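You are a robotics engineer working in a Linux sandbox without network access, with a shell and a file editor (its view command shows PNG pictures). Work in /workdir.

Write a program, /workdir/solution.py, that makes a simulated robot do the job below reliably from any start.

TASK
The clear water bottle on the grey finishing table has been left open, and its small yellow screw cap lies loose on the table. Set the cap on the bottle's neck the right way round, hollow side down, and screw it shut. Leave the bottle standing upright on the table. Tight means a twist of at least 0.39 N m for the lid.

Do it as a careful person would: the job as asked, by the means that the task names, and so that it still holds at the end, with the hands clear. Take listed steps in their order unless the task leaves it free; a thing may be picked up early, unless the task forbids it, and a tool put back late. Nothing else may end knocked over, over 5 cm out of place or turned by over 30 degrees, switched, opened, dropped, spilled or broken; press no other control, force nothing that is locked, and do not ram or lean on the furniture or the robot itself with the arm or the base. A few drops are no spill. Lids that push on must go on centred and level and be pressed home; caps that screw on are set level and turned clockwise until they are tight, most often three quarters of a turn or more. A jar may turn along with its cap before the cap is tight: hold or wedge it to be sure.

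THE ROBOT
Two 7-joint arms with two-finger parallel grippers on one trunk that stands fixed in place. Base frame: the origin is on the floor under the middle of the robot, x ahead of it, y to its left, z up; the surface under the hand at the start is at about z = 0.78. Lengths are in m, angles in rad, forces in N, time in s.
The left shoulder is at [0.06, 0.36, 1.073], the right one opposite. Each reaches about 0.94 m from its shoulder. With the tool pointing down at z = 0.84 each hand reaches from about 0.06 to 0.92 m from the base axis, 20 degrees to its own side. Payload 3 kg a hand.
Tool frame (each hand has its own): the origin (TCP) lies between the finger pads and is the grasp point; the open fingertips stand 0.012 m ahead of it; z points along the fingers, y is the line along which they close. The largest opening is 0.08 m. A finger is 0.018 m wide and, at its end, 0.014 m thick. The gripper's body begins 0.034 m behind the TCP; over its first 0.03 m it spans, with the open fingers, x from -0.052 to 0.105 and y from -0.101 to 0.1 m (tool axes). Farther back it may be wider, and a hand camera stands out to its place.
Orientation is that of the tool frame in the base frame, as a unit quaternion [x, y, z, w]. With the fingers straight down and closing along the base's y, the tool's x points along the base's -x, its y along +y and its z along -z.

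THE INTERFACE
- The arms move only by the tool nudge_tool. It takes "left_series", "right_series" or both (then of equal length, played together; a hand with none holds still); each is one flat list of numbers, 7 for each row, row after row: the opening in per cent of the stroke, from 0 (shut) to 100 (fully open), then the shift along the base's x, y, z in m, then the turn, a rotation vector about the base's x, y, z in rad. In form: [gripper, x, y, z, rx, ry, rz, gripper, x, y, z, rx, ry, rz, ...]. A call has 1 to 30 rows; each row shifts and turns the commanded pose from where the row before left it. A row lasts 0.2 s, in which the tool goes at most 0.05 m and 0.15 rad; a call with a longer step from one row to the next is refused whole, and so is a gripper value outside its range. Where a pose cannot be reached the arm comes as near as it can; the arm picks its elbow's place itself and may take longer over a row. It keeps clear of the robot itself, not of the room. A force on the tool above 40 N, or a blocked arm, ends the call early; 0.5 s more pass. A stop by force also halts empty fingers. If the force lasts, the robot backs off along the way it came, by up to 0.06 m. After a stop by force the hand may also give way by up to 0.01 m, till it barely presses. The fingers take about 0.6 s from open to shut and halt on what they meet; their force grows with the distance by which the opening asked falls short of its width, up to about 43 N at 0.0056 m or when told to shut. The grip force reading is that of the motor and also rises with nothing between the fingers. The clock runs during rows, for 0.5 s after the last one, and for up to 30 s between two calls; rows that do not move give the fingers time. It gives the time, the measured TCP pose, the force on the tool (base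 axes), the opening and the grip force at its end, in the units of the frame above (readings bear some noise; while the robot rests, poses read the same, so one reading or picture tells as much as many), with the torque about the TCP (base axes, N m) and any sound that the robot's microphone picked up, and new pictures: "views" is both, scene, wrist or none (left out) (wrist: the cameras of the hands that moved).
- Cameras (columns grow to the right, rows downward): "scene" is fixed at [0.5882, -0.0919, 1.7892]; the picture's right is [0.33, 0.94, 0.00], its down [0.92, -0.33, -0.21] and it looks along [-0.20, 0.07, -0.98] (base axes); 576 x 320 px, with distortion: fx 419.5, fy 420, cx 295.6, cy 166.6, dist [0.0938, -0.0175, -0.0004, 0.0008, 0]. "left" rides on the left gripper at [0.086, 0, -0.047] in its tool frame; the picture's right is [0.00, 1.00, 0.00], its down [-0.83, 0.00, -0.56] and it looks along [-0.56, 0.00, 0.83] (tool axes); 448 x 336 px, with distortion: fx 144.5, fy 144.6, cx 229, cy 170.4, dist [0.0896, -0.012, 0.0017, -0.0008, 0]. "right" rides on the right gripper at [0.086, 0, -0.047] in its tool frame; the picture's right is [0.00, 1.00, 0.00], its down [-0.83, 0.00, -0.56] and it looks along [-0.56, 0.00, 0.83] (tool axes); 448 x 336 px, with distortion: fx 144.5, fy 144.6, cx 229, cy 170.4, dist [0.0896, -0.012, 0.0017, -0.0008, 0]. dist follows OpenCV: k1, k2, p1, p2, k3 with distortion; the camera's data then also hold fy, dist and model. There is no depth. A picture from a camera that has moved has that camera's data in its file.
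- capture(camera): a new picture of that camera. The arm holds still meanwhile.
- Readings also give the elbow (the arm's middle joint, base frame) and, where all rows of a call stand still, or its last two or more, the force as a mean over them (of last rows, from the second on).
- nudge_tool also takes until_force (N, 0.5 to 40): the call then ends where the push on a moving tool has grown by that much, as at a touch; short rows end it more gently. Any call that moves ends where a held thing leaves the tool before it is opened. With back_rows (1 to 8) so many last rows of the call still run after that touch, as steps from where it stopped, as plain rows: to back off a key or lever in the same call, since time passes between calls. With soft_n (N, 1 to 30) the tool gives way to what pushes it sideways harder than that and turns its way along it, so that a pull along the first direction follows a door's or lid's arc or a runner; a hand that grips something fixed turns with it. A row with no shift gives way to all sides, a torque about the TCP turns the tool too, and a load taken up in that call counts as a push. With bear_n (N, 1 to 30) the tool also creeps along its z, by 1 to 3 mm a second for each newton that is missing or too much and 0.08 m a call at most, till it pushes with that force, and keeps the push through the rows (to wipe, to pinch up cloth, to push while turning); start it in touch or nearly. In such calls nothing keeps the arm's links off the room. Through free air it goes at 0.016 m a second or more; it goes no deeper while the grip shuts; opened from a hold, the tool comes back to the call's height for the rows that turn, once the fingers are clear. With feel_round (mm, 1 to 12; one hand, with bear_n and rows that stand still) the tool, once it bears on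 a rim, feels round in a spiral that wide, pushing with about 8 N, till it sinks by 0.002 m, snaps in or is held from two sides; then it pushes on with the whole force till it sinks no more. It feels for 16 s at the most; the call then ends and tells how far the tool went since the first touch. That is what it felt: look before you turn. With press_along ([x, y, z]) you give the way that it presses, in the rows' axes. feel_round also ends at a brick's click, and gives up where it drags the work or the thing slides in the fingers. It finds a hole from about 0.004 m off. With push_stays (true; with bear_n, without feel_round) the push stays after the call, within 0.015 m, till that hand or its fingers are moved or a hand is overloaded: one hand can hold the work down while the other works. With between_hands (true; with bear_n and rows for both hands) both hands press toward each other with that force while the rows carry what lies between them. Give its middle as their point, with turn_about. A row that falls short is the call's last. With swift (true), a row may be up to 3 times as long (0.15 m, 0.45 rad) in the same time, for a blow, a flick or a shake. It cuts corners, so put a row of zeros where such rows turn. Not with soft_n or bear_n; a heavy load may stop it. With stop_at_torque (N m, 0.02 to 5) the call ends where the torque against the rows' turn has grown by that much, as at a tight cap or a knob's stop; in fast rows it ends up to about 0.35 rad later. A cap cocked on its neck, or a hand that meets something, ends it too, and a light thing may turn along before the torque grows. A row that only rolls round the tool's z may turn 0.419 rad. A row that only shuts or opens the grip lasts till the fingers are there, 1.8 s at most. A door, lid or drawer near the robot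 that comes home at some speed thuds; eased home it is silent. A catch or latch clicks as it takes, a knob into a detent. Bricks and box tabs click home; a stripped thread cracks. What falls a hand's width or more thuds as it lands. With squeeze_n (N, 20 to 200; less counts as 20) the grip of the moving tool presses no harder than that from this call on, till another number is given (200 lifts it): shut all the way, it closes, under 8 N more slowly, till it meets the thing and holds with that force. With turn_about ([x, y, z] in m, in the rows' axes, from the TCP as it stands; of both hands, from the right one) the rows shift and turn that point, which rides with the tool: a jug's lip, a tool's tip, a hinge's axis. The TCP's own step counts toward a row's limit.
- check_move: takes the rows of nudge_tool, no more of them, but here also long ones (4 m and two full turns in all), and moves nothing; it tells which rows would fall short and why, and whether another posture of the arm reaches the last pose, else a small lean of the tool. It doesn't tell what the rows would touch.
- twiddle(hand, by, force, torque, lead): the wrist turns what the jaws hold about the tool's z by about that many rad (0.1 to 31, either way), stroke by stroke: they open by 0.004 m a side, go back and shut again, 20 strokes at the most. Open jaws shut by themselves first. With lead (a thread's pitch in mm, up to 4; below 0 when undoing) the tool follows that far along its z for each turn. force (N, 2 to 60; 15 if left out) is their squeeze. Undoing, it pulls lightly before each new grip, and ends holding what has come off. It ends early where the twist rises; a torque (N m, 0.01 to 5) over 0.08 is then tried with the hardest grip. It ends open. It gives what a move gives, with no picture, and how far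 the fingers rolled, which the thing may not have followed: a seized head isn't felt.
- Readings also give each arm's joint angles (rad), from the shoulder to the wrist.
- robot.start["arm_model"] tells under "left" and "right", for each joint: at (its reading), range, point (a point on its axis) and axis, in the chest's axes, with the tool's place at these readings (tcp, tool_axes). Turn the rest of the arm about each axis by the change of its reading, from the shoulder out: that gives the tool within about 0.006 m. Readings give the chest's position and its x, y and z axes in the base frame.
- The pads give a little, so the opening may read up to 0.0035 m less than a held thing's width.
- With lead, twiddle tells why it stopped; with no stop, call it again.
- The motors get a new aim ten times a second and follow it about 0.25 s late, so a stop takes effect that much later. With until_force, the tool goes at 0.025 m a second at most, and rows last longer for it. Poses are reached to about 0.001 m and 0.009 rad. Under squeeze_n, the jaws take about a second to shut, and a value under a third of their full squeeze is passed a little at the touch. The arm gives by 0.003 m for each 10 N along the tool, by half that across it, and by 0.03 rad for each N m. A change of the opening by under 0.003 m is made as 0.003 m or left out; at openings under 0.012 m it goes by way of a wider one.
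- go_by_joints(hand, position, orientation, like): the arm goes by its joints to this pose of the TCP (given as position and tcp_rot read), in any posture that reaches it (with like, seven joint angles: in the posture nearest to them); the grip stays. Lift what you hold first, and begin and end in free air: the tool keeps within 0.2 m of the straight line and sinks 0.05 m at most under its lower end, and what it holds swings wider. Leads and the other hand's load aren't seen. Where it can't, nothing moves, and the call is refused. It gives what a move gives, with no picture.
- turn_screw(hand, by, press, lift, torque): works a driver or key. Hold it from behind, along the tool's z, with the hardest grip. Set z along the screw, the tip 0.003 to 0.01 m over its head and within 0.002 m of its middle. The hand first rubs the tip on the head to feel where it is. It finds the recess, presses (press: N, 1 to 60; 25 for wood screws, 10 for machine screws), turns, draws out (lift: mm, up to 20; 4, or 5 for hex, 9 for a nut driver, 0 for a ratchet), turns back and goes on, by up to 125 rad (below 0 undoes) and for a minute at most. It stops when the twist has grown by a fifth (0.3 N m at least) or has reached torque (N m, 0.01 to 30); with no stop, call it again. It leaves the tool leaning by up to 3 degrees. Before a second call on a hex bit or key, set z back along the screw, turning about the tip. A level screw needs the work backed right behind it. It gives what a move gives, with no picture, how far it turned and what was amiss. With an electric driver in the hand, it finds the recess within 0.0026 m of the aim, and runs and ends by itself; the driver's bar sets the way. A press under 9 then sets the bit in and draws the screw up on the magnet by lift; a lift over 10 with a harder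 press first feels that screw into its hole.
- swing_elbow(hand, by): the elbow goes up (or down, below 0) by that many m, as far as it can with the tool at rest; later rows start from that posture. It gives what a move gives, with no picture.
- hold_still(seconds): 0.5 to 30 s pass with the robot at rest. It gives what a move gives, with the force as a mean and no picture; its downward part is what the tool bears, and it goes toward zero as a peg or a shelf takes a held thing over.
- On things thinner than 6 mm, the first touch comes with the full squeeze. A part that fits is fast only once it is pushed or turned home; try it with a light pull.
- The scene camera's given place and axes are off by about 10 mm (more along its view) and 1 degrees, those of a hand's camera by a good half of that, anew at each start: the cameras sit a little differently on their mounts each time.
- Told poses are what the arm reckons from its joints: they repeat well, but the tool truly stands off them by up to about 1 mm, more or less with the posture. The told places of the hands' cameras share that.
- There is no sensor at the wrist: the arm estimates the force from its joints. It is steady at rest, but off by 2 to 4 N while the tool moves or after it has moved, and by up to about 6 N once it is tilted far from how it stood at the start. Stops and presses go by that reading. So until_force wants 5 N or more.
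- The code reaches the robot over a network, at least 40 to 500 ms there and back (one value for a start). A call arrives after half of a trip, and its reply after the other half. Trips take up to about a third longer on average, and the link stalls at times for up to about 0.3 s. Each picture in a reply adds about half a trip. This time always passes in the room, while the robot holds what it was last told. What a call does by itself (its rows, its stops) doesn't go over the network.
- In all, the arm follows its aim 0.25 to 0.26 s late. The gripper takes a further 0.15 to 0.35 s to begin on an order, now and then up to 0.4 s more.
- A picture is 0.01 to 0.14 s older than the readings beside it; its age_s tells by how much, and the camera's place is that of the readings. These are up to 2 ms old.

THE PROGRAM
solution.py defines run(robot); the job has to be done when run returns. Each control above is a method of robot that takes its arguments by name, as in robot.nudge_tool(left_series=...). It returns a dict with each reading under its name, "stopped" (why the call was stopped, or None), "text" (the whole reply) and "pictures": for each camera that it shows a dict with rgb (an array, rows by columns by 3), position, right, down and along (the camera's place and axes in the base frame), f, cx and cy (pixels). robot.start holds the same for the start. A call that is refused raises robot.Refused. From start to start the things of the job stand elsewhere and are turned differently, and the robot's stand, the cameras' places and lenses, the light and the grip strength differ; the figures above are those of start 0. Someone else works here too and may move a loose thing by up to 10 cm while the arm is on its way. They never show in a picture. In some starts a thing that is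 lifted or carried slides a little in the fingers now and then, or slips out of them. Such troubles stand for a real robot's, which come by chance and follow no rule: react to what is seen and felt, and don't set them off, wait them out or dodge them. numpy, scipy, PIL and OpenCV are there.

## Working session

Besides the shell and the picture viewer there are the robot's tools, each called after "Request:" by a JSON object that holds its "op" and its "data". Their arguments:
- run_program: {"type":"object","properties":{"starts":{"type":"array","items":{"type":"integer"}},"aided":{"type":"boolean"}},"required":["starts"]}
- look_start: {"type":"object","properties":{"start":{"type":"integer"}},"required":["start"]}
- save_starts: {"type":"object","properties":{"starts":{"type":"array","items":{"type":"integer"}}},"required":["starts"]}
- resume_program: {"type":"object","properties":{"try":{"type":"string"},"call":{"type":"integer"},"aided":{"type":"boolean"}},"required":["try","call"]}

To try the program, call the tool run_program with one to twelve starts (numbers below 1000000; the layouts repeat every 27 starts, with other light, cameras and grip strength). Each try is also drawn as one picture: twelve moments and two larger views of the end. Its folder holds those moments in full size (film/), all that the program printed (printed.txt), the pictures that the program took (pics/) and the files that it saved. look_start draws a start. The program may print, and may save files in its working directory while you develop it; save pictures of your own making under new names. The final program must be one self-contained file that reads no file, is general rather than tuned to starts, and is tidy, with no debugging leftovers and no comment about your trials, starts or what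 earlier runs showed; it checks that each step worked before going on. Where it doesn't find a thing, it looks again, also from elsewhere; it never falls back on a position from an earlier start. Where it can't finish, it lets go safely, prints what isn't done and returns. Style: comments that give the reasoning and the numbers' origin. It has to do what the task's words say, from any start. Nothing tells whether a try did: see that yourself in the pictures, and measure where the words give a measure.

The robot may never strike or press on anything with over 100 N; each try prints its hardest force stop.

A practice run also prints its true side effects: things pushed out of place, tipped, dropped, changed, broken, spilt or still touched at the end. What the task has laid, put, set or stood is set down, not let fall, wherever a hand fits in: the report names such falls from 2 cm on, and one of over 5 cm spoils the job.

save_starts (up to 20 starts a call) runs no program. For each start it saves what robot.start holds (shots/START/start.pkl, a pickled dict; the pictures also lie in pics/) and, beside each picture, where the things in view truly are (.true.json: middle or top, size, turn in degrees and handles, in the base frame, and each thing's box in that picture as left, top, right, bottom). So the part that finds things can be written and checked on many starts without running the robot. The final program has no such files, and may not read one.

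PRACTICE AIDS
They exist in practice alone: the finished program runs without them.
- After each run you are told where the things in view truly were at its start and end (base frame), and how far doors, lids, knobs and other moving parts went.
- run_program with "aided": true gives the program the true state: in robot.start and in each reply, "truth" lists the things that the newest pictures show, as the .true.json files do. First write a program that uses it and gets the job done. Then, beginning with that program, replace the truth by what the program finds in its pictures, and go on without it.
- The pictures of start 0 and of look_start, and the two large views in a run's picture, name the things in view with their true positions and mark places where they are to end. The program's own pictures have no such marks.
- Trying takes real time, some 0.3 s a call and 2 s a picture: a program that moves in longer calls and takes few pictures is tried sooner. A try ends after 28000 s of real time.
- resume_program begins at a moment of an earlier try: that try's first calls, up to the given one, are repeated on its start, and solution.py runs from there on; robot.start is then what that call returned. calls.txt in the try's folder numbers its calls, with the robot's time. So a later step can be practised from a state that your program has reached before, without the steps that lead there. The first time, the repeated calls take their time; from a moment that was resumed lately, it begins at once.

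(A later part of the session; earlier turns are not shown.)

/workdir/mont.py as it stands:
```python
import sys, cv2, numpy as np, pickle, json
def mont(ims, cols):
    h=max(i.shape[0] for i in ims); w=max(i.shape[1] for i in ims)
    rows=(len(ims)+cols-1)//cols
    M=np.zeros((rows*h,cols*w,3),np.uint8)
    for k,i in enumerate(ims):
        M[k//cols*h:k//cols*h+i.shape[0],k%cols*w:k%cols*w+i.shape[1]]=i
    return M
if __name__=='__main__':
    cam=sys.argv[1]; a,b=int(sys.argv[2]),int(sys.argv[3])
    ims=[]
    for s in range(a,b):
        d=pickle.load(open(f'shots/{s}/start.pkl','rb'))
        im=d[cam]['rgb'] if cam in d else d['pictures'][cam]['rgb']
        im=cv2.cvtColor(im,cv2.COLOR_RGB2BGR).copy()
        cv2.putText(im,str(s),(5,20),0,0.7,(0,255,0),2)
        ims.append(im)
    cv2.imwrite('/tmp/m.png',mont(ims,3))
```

View /tmp/m0.png

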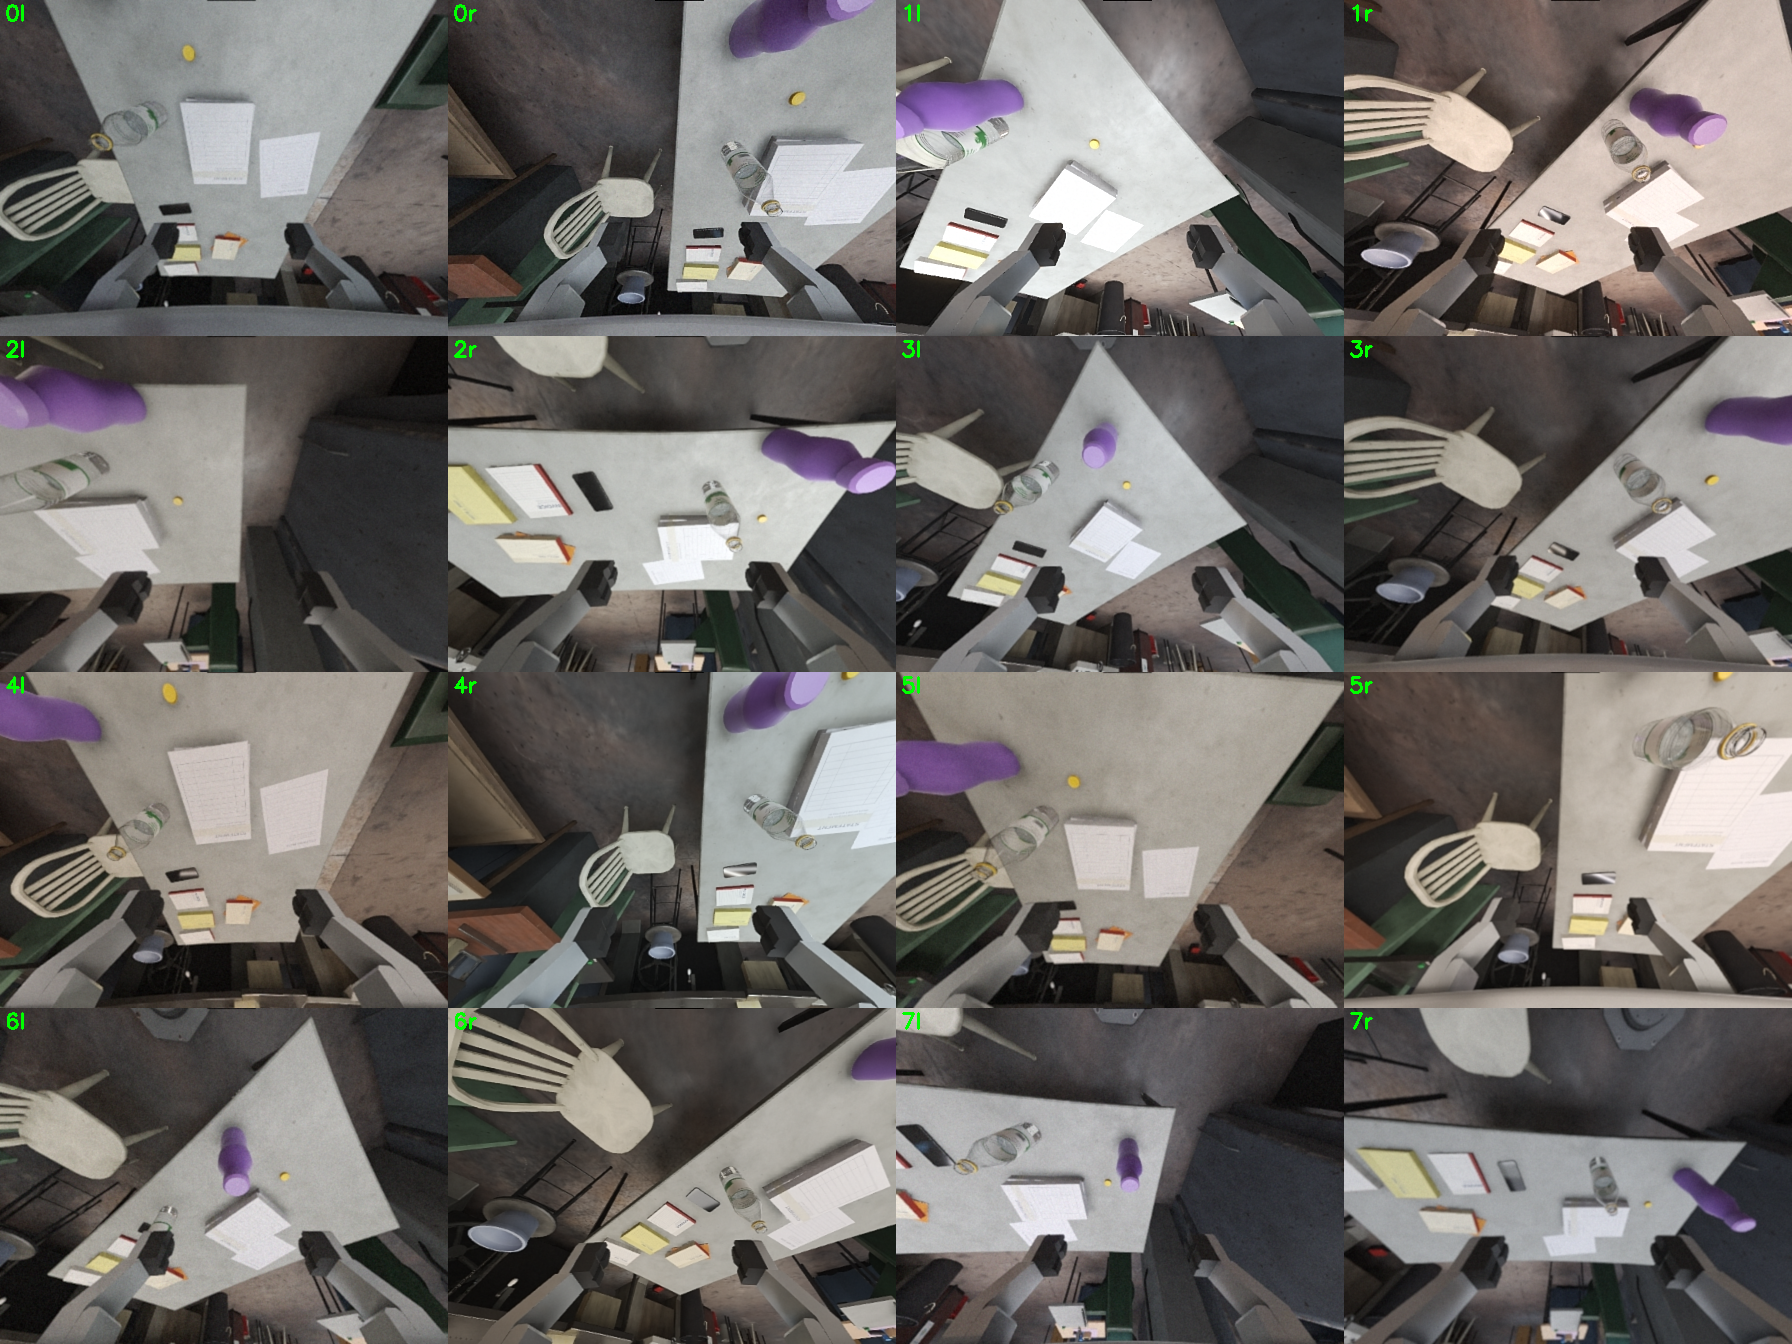

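View /tmp/m1.png

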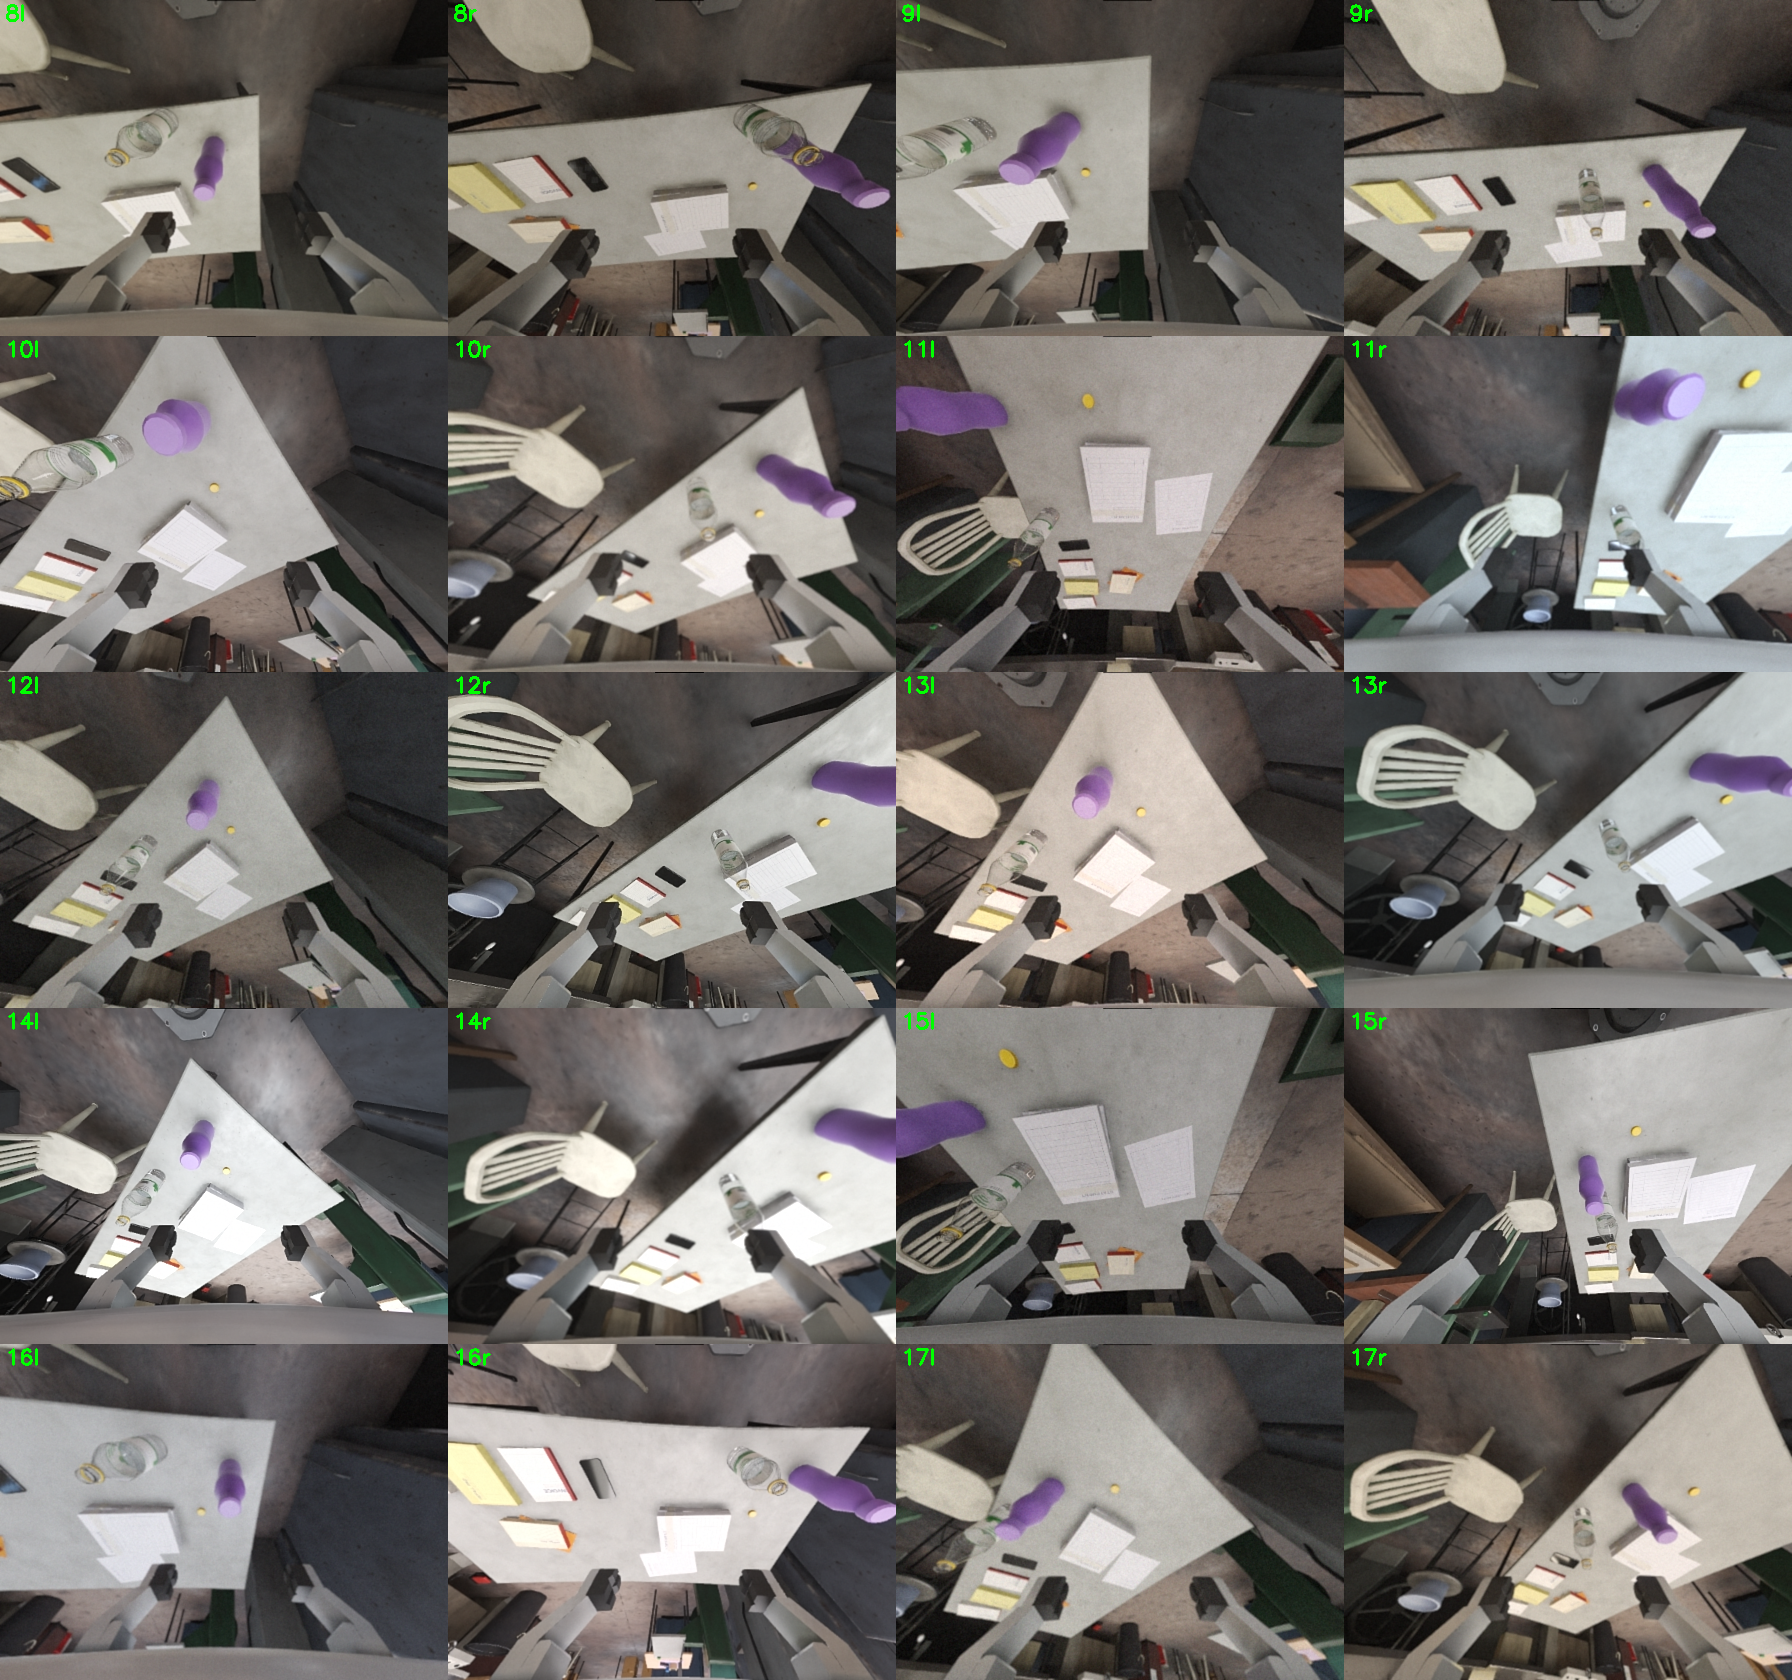

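```bash
cd /workdir; cat > lay.py <<'EOF'
import pickle,json,cv2,numpy as np
def load(s): return pickle.load(open(f'shots/{s}/start.pkl','rb'))
def truth(s):
    T={}
    for c in ['scene','left','right']:
        for t in json.load(open(f'shots/{s}/pics/000_{c}.true.json'))['things']: T[t['name']]=t
    return T
def ray(p,uv):
    K=np.array([[p['f'],0,p['cx']],[0,p['fy'],p['cy']],[0,0,1]])
    n=cv2.undistortPoints(np.array(uv,float).reshape(-1,1,2),K,np.array(p['dist'],float)).reshape(-1,2)
    return n[:,:1]*p['right']+n[:,1:]*p['down']+p['along']
if __name__=='__main__':
  out={}
  for s in range(27):
    d=load(s); T=truth(s); C=[]
    for c,p in d['pictures'].items():
        h=cv2.cvtColor(p['rgb'],cv2.COLOR_RGB2HSV)
        m=((h[...,0]>18)&(h[...,0]<32)&(h[...,1]>110)&(h[...,2]>100)).astype(np.uint8)
        n,l,st,ce=cv2.connectedComponentsWithStats(m)
        for i in range(1,n):
            r=ray(p,ce[i])[0]
            if r[2]>=0: continue
            t=(0.788-p['position'][2])/r[2]; x=p['position']+t*r
            dia=2*np.sqrt(st[i,4]/np.pi)*t/p['f']
            if 0.02<dia<0.045 and st[i,4]>0.6*st[i,2]*st[i,3] and x[0]<1.1 and abs(x[1])<0.7: C.append(x[:2])
    cap=np.median(C,0) if C else None
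    b=np.array(T['water bottle']['centre'][:2]); f=np.array(T['drink flask']['centre'][:2]) if 'drink flask' in T else np.array(truth(s+27)['drink flask']['centre'][:2]) if s+27<40 else np.array([np.nan]*2)
    L=np.array([.06,.36]);R=np.array([.06,-.36]);n=np.linalg.norm
    print(s,'bottle',b,'flask',f,'cap',np.round(cap,3),len(C),'| b-f %.3f c-f %.3f c-b %.3f | bL %.2f bR %.2f cL %.2f cR %.2f'%(n(b-f),n(cap-f),n(cap-b),n(b-L),n(b-R),n(cap-L),n(cap-R)))
    out[s]=dict(b=b.tolist(),f=f.tolist(),c=cap.tolist())
  json.dump(out,open('layouts.json','w'))
EOF
python3 lay.py
python3 - <<'EOF'
import sys; sys.path.insert(0,'/workdir')
from lay import *
from mont import mont
ims=[]
for s,box in [(8,(270,150,380,320)),(16,(270,150,380,320)),(11,(150,130,260,300)),(22,(270,150,380,320))]:
    im=load(s)['pictures']['scene']['rgb'][box[1]:box[3],box[0]:box[2],::-1]
    ims.append(cv2.resize(im,None,fx=4,fy=4,interpolation=cv2.INTER_CUBIC))
cv2.imwrite('/tmp/m.png',mont(ims,4))
EOF
```

```text
0 bottle [ 0.592 -0.098] flask [ 0.317 -0.127] cap [0.443 0.035] 3 | b-f 0.277 c-f 0.205 c-b 0.200 | bL 0.70 bR 0.59 cL 0.50 cR 0.55Traceback (most recent call last):
  File "/workdir/lay.py", line 29, in <module>
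    print(s,'bottle',b,'flask',f,'cap',np.round(cap,3),len(C),'| b-f %.3f c-f %.3f c-b %.3f | bL %.2f bR %.2f cL %.2f cR %.2f'%(n(b-f),n(cap-f),n(cap-b),n(b-L),n(b-R),n(cap-L),n(cap-R)))
                                       ~~~~~~~~^^^^^^^
    return _wrapfunc(a, 'round', decimals=decimals, out=out)
    return _wrapit(obj, method, *args, **kwds)
    result = getattr(arr, method)(*args, **kwds)
TypeError: unsupported operand type(s) for *: 'NoneType' and 'float'
```

View /tmp/m.png

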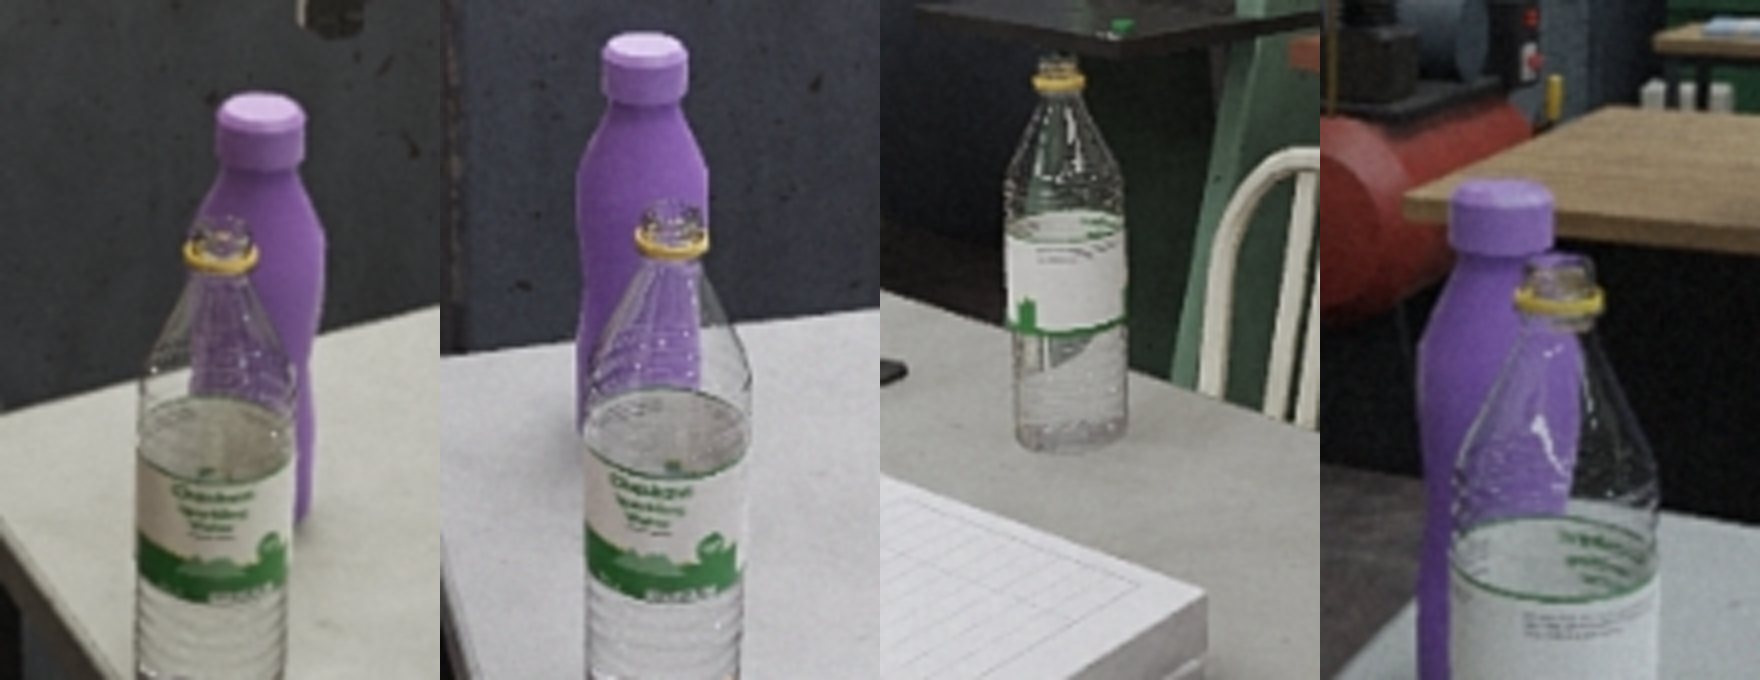

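```bash
cd /workdir; sed -i 's/h\[...,1\]>110/h[...,1]>80/; s/0.02<dia<0.045/0.018<dia<0.05/; s/cap=np.median(C,0) if C else None/cap=np.median(C,0) if C else np.array([np.nan]*2)/' lay.py; python3 lay.py
```

```text
0 bottle [ 0.592 -0.098] flask [ 0.317 -0.127] cap [0.443 0.036] 3 | b-f 0.277 c-f 0.207 c-b 0.200 | bL 0.70 bR 0.59 cL 0.50 cR 0.55
1 bottle [ 0.683 -0.132] flask [ 0.605 -0.058] cap [0.726 0.145] 2 | b-f 0.108 c-f 0.236 c-b 0.280 | bL 0.79 bR 0.66 cL 0.70 cR 0.84
2 bottle [ 0.706 -0.144] flask [0.559 0.011] cap [0.822 0.058] 3 | b-f 0.214 c-f 0.267 c-b 0.233 | bL 0.82 bR 0.68 cL 0.82 cR 0.87
3 bottle [ 0.674 -0.098] flask [0.553 0.122] cap [0.728 0.188] 3 | b-f 0.251 c-f 0.187 c-b 0.291 | bL 0.77 bR 0.67 cL 0.69 cR 0.86
4 bottle [0.741 0.046] flask [ 0.503 -0.071] cap [0.435 0.161] 3 | b-f 0.265 c-f 0.242 c-b 0.327 | bL 0.75 bR 0.79 cL 0.42 cR 0.64
5 bottle [0.573 0.003] flask [ 0.422 -0.055] cap [0.459 0.114] 3 | b-f 0.162 c-f 0.173 c-b 0.159 | bL 0.62 bR 0.63 cL 0.47 cR 0.62
6 bottle [0.864 0.055] flask [0.542 0.326] cap [0.679 0.509] 2 | b-f 0.421 c-f 0.229 c-b 0.490 | bL 0.86 bR 0.90 cL 0.64 cR 1.07
7 bottle [ 0.633 -0.305] flask [0.683 0.042] cap [ 0.846 -0.045] 3 | b-f 0.351 c-f 0.185 c-b 0.336 | bL 0.88 bR 0.58 cL 0.88 cR 0.85
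8 bottle [0.582 0.002] flask [0.668 0.146] cap [0.838 0.093] 2 | b-f 0.168 c-f 0.178 c-b 0.272 | bL 0.63 bR 0.64 cL 0.82 cR 0.90
9 bottle [ 0.707 -0.202] flask [0.688 0.044] cap [0.85  0.066] 3 | b-f 0.247 c-f 0.163 c-b 0.303 | bL 0.86 bR 0.67 cL 0.84 cR 0.90
10 bottle [ 0.673 -0.13 ] flask [0.597 0.095] cap [0.783 0.126] 2 | b-f 0.237 c-f 0.188 c-b 0.278 | bL 0.78 bR 0.65 cL 0.76 cR 0.87
11 bottle [ 0.839 -0.155] flask [ 0.468 -0.202] cap [0.434 0.068] 2 | b-f 0.374 c-f 0.272 c-b 0.462 | bL 0.93 bR 0.81 cL 0.48 cR 0.57
12 bottle [ 0.855 -0.043] flask [0.639 0.233] cap [0.802 0.31 ] 3 | b-f 0.350 c-f 0.180 c-b 0.357 | bL 0.89 bR 0.86 cL 0.74 cR 1.00
13 bottle [0.69  0.187] flask [0.475 0.456] cap [0.576 0.578] 3 | b-f 0.344 c-f 0.159 c-b 0.407 | bL 0.65 bR 0.83 cL 0.56 cR 1.07
14 bottle [ 0.761 -0.095] flask [0.559 0.133] cap [0.712 0.202] 1 | b-f 0.305 c-f 0.168 c-b 0.301 | bL 0.84 bR 0.75 cL 0.67 cR 0.86
15 bottle [ 0.787 -0.191] flask [ 0.614 -0.257] cap [ 0.482 -0.103] 3 | b-f 0.185 c-f 0.202 c-b 0.317 | bL 0.91 bR 0.75 cL 0.63 cR 0.49
16 bottle [ 0.601 -0.101] flask [0.664 0.127] cap [ 0.803 -0.034] 1 | b-f 0.237 c-f 0.213 c-b 0.212 | bL 0.71 bR 0.60 cL 0.84 cR 0.81
17 bottle [ 0.819 -0.171] flask [0.713 0.012] cap [0.716 0.231] 3 | b-f 0.211 c-f 0.219 c-b 0.415 | bL 0.93 bR 0.78 cL 0.67 cR 0.88
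18 bottle [0.763 0.017] flask [ 0.334 -0.054] cap [0.44  0.112] 3 | b-f 0.435 c-f 0.197 c-b 0.337 | bL 0.78 bR 0.80 cL 0.45 cR 0.61
19 bottle [ 0.605 -0.158] flask [nan nan] cap [0.436 0.084] 3 | b-f nan c-f nan c-b 0.296 | bL 0.75 bR 0.58 cL 0.47 cR 0.58
20 bottle [0.425 0.01 ] flask [ 0.309 -0.064] cap [0.417 0.106] 2 | b-f 0.138 c-f 0.202 c-b 0.097 | bL 0.51 bR 0.52 cL 0.44 cR 0.59
21 bottle [ 0.763 -0.091] flask [ 0.354 -0.09 ] cap [0.424 0.064] 2 | b-f 0.409 c-f 0.169 c-b 0.373 | bL 0.84 bR 0.75 cL 0.47 cR 0.56
22 bottle [ 0.728 -0.167] flask [ 0.637 -0.012] cap [0.862 0.044] 2 | b-f 0.180 c-f 0.231 c-b 0.249 | bL 0.85 bR 0.70 cL 0.86 cR 0.90
23 bottle [ 0.777 -0.125] flask [ 0.443 -0.205] cap [ 0.465 -0.032] 3 | b-f 0.343 c-f 0.174 c-b 0.325 | bL 0.87 bR 0.75 cL 0.56 cR 0.52
24 bottle [ 0.718 -0.093] flask [0.658 0.185] cap [0.829 0.085] 3 | b-f 0.284 c-f 0.198 c-b 0.210 | bL 0.80 bR 0.71 cL 0.82 cR 0.89
25 bottle [ 0.567 -0.288] flask [0.62  0.025] cap [0.832 0.079] 3 | b-f 0.317 c-f 0.218 c-b 0.452 | bL 0.82 bR 0.51 cL 0.82 cR 0.89
26 bottle [ 0.662 -0.199] flask [ 0.404 -0.098] cap [0.421 0.068] 3 | b-f 0.277 c-f 0.167 c-b 0.360 | bL 0.82 bR 0.62 cL 0.46 cR 0.56
```

```bash
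mkdir -p /workdir/dev; cd /workdir/dev; cat > base.py <<'EOF'
import numpy as np, cv2
from scipy.spatial.transform import Rotation as Rot
np.set_printoptions(precision=4,suppress=True,linewidth=160)
def tool(yaw,pitch,flip=False):
    """pitch 0 = down, 90deg = level; yaw = heading"""
    R=Rot.from_euler('z',yaw).as_matrix()@Rot.from_euler('y',-pitch).as_matrix()@np.diag([-1.,1,-1])
    return R@np.diag([-1.,-1,1]) if flip else R
class B:
    def __init__(s,robot):
        s.r=robot; s.last=robot.start
        s.grip={h:100 if robot.start[h+'_width']>0.078 else 0 for h in('left','right')}
    def pose(s,h): return np.array(s.last[h+'_position']),Rot.from_quat(s.last[h+'_tcp_rot']).as_matrix()
    def call(s,name,show=True,**k):
        r=getattr(s.r,name)(**k)
        if 'left_position' in r: s.last=r
        return r
    def rep(s,h,tag=''):
        r=s.last; print(tag,'t',r['time'],h,r[h+'_position'],r[h+'_tcp_rot'],'F',r[h+'_force'],'T',r[h+'_wrist_torque'],'w',r[h+'_width'],r[h+'_grasp_force'],'q',r[h+'_joint angles'],'stop',r['stopped'])
    def extra(s):
        t=s.last['text'].split('\n'); print('   |',[l for l in t if not l.startswith(('left_','right_','chest','time'))])
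    def move(s,h,p=None,R=None,g=None,step=0.04,rstep=0.13,tail=0,**k):
        p0,R0=s.pose(h); p=p0 if p is None else np.array(p,float); R=R0 if R is None else R
        if g is not None: s.grip[h]=g
        d=p-p0; rv=Rot.from_matrix(R@R0.T).as_rotvec()
        n=max(1,int(np.ceil(max(np.linalg.norm(d)/step,np.linalg.norm(rv)/rstep))))
        rows=[[s.grip[h],*(d/n),*(rv/n)]]*n+[[s.grip[h],0,0,0,0,0,0]]*tail
        while rows:
            r=s.call('nudge_tool',**{h+'_series':[float(x) for row in rows[:30] for x in row]},**k); rows=rows[30:]
            if r['stopped']: break
        return r
    def pic(s,c): return s.r.capture(camera=c)['pictures'][c]
EOF
cat > e1.py <<'EOF'
def run(robot):
    b=B(robot)
    print(robot.start.get('truth'))
    bot=np.array([0.592,-0.098,0]); cap=np.array([0.443,0.036,0])
    b.move('left',cap+[0,0.03,1.12],tool(-0.6,0)); b.rep('left'); b.extra()
    b.move('left',cap+[0,0,0.88],tool(-0.6,0)); b.rep('left'); b.pic('left')
    b.move('left',cap+[0,0,0.82],tool(-0.6,0)); b.rep('left'); r=robot.capture(camera='left'); print(r.keys(), r['text'], r.get('truth'))
    b.move('left',cap+[0,0.03,1.12],tool(-0.6,0)); b.rep('left')
    b.move('left',bot+[0,0,1.10],tool(-0.6,0)); b.rep('left'); b.pic('left')
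    b.move('left',bot+[0,0,1.06],tool(-0.6,0)); b.rep('left'); b.pic('left')
    b.move('left',bot+[0,0.2,1.2],tool(-0.6,0)); b.rep('left')
    yaw=1.2; u=np.array([np.cos(yaw),np.sin(yaw),0])
    R=tool(yaw,np.pi/2)
    b.move('right',bot-0.2*u+[0,0,1.1],R); b.rep('right'); b.extra()
    b.move('right',bot-0.15*u+[0,0,0.95],R); b.rep('right'); b.pic('right')
    b.move('right',bot-0.06*u+[0,0,0.95],R); b.rep('right'); b.pic('right')
    b.move('right',bot-0.06*u+[0,0,1.05],R); b.rep('right'); b.pic('right')
    p0,R0=b.pose('right')
    r=robot.check_move(right_series=[100,0.6,0,0,0,0,0]); print(r)
EOF
cat base.py e1.py > ../solution.py
```

```text
(no output)
```

Request:
{"op": "run_program", "data": {"starts": [0], "aided": true}}

```text
start 0: the program ran to its end; ended at 23 s after 19 calls; force stops 0; side effects: none; picture: runs/003_start0/film.png
truly, at the start (base frame, m): water bottle middle [0.592, -0.098, 0.909], turned 159.0 degrees; drink flask middle [0.317, -0.127, 0.906], turned -94.0 degrees; statement stack middle [0.698, 0.107, 0.825], turned -90.0 degrees
truly, at the end (base frame, m): water bottle middle [0.592, -0.098, 0.909], turned 159.0 degrees; drink flask middle [0.317, -0.127, 0.906], turned -94.0 degrees; lid middle [0.442, 0.034, 0.786], turned -94.0 degrees; statement stack middle [0.698, 0.107, 0.825], turned -90.0 degrees; statement stack middle [0.698, 0.107, 0.795], turned -94.0 degrees
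56, 1.171, 0.01] stop None
 t 9.5 left [0.5911, -0.0968, 1.1012] [0.295, 0.956, 0.001, -0.001] F [-0.2, 1.0, -0.3] T [-0.02, 0.03, -0.2] w 0.08 0.0 q [0.511, 0.497, 0.269, 1.311, -0.131, 1.353, 0.18] stop None
 t 11.3 left [0.5925, -0.0986, 1.0585] [0.295, 0.956, 0.001, -0.001] F [0.6, 1.7, 0.4] T [-0.12, 0.17, -0.15] w 0.08 0.0 q [0.51, 0.518, 0.265, 1.388, -0.138, 1.257, 0.187] stop None
 t 13.6 left [0.5912, 0.1021, 1.2011] [0.296, 0.955, -0.002, 0.0] F [0.5, -0.3, 0.6] T [0.12, 0.1, -0.11] w 0.08 0.0 q [0.271, 0.093, 0.19, 1.621, -0.014, 1.429, -0.138] stop None
 t 17.1 right [0.5204, -0.2838, 1.0992] [-0.402, 0.582, 0.4, 0.583] F [-3.2, 2.9, -4.0] T [0.53, -0.08, -0.61] w 0.08 0.1 q [1.269, -1.278, -1.381, 2.672, 0.688, 0.44, -1.998] stop None
   | ["right joints allow a turn about the tool's z of: [4.363, -2.443]"]
 t 19.2 right [0.5368, -0.2384, 0.9504] [-0.397, 0.584, 0.4, 0.584] F [-2.3, 1.6, -3.5] T [0.53, -0.07, -0.56] w 0.08 0.0 q [1.532, -1.463, -1.759, 2.604, 0.642, 0.278, -2.334] stop None
 t 20.5 right [0.5709, -0.1542, 0.9508] [-0.397, 0.584, 0.4, 0.584] F [-3.7, 1.1, -4.2] T [0.44, -0.17, -0.72] w 0.08 0.0 q [1.81, -1.646, -1.716, 2.492, 0.642, 0.042, -2.372] stop None
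 t 22.6 right [0.5697, -0.1532, 1.0497] [-0.401, 0.585, 0.396, 0.584] F [-3.6, 1.1, -3.6] T [0.49, -0.19, -0.72] w 0.08 0.1 q [1.803, -1.508, -1.492, 2.532, 0.759, 0.002, -2.236] stop None
{'stopped': None, 'text': 'right hand would fall short: row 1 (row 1: joint 1 at its end (1 is at the shoulder); short by 0.238 m and 0.0 rad; no clear posture reaches the last pose from here)', 'right hand would fall short': 'row 1 (row 1: joint 1 at its end (1 is at the shoulder); short by 0.238 m and 0.0 rad; no clear posture reaches the last pose from here)', 'truth': [{'name': 'water bottle', 'centre': [0.592, -0.098, 0.909], 'size': [0.075, 0.075, 0.258], 'yaw': 159.0, 'tilt': 0, 'foot_top_z': [0.78, 1.038]}, {'name': 'drink flask', 'centre': [0.317, -0.127, 0.906], 'size': [0.076, 0.076, 0.252], 'yaw': -94.0, 'tilt': 0, 'foot_top_z': [0.78, 1.032]}, {'name': 'lid', 'centre': [0.442, 0.034, 0.786], 'size': [0.032, 0.032, 0.013], 'yaw': -94.0, 'tilt': 0, 'foot_top_z': [0.78, 0.793]}, {'name': 'statement stack', 'centre': [0.698, 0.107, 0.825], 'size': [0.21, 0.297, 0.03], 'yaw': -90.0, 'tilt': 0, 'foot_top_z': [0.81, 0.84]}, {'name': 'statement stack', 'centre': [0.698, 0.107, 0.795], 'size': [0.21, 0.297, 0.03], 'yaw': -94.0, 'tilt': 0, 'foot_top_z': [0.78, 0.81]}], 'pictures': {}}
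```

```bash
cd /workdir; ls runs/003_start0 runs/003_start0/*/ | head -60; cat runs/003_start0/calls.txt | cut -c1-200 | head -8; head -c 2500 runs/003_start0/printed.txt | tail -c 1900; cat > pm.py <<'EOF'
import sys,glob,cv2
from mont import mont
d=sys.argv[1]; pat=sys.argv[2] if len(sys.argv)>2 else '*'; cols=int(sys.argv[3]) if len(sys.argv)>3 else 4; sc=float(sys.argv[4]) if len(sys.argv)>4 else 1
ims=[]
for f in sorted(sum([glob.glob(f'{d}/pics/{p}.png') for p in pat.split(',')],[])):
    im=cv2.resize(cv2.imread(f),None,fx=sc,fy=sc,interpolation=cv2.INTER_CUBIC); cv2.putText(im,f.split('/')[-1][:-4],(5,15),0,0.5,(0,255,0),1); ims.append(im)
cv2.imwrite('/tmp/m.png',mont(ims,cols))
EOF
python3 pm.py runs/003_start0 '*' 4
```

```text
runs/003_start0:
calls.txt
film
film.png
pics
printed.txt
solution.py

runs/003_start0/film/:
00_0s.png
01_0s.png
02_7s.png
03_7s.png
04_7s.png
05_14s.png
06_14s.png
07_19s.png
08_19s.png
09_19s.png
10_23s.png
11_23s.png

runs/003_start0/pics/:
000_left.json
000_left.png
000_right.json
000_right.png
000_scene.json
000_scene.png
003_left.json
003_left.png
005_left.json
005_left.png
009_left.json
009_left.png
011_left.json
011_left.png
017_right.json
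017_right.png
019_right.json
019_right.png
021_right.json
021_right.png
1 1.7 s nudge_tool
2 3.6 s nudge_tool
3 3.7 s capture
4 4.6 s nudge_tool
5 4.7 s capture
6 6.9 s nudge_tool
7 9.5 s nudge_tool
8 9.5 s capture
12] stop None
   | ["left joints allow a turn about the tool's z of: [3.665, -2.094]"]
 t 3.6 left [0.4433, 0.0359, 0.8792] [0.296, 0.955, 0.001, 0.001] F [0.0, 0.5, 0.3] T [-0.01, 0.14, -0.05] w 0.08 0.0 q [0.466, 0.194, 0.229, 2.395, -0.084, 0.559, 0.162] stop None
 t 4.6 left [0.4424, 0.0365, 0.8206] [0.296, 0.955, 0.0, 0.001] F [0.1, -0.2, -0.5] T [0.07, -0.01, -0.16] w 0.08 0.1 q [0.49, 0.34, 0.192, 2.388, -0.159, 0.422, 0.215] stop None
dict_keys(['stopped', 'text', 'taken', 'truth', 'pictures']) taken [{'name': 'water bottle', 'centre': [0.592, -0.098, 0.909], 'size': [0.075, 0.075, 0.258], 'yaw': 159.0, 'tilt': 0, 'foot_top_z': [0.78, 1.038]}, {'name': 'lid', 'centre': [0.442, 0.034, 0.786], 'size': [0.032, 0.032, 0.013], 'yaw': -94.0, 'tilt': 0, 'foot_top_z': [0.78, 0.793]}, {'name': 'drink flask', 'centre': [0.317, -0.127, 0.906], 'size': [0.076, 0.076, 0.252], 'yaw': -94.0, 'tilt': 0, 'foot_top_z': [0.78, 1.032]}, {'name': 'statement stack', 'centre': [0.698, 0.107, 0.825], 'size': [0.21, 0.297, 0.03], 'yaw': -90.0, 'tilt': 0, 'foot_top_z': [0.81, 0.84]}, {'name': 'statement stack', 'centre': [0.698, 0.107, 0.795], 'size': [0.21, 0.297, 0.03], 'yaw': -94.0, 'tilt': 0, 'foot_top_z': [0.78, 0.81]}]
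 t 6.9 left [0.4441, 0.0657, 1.1199] [0.296, 0.955, -0.001, 0.002] F [-0.1, -0.5, -1.6] T [0.26, 0.0, -0.08] w 0.08 0.0 q [0.414, -0.234, 0.223, 2.196, 0.056, 1.171, 0.01] stop None
 t 9.5 left [0.5911, -0.0968, 1.1012] [0.295, 0.956, 0.001, -0.001] F [-0.2, 1.0, -0.3] T [-0.02, 0.03, -0.2] w 0.08 0.0 q [0.511, 0.497, 0.269, 1.311, -0.131, 1.353, 0.18] stop None
 t 11.3 left [0.5925, -0.0986, 1.0585] [0.295, 0.956, 0.001, -0.001] F [0.6, 1.7, 0.4] T [-0.12, 0.17, -0.15] w 0.08 0.0 q [0.51, 0.518, 0.265, 1.388, -0.138, 1.257, 0.187] stop None
 t 13.6 left [0.5912, 0.1021, 1.2011] [0.296, 0.955, -0.002, 0.0] F [0.5, -0.3, 0.6] T [0.12, 0.1, -0.11] w 0.08 0.0 q [0.271
```

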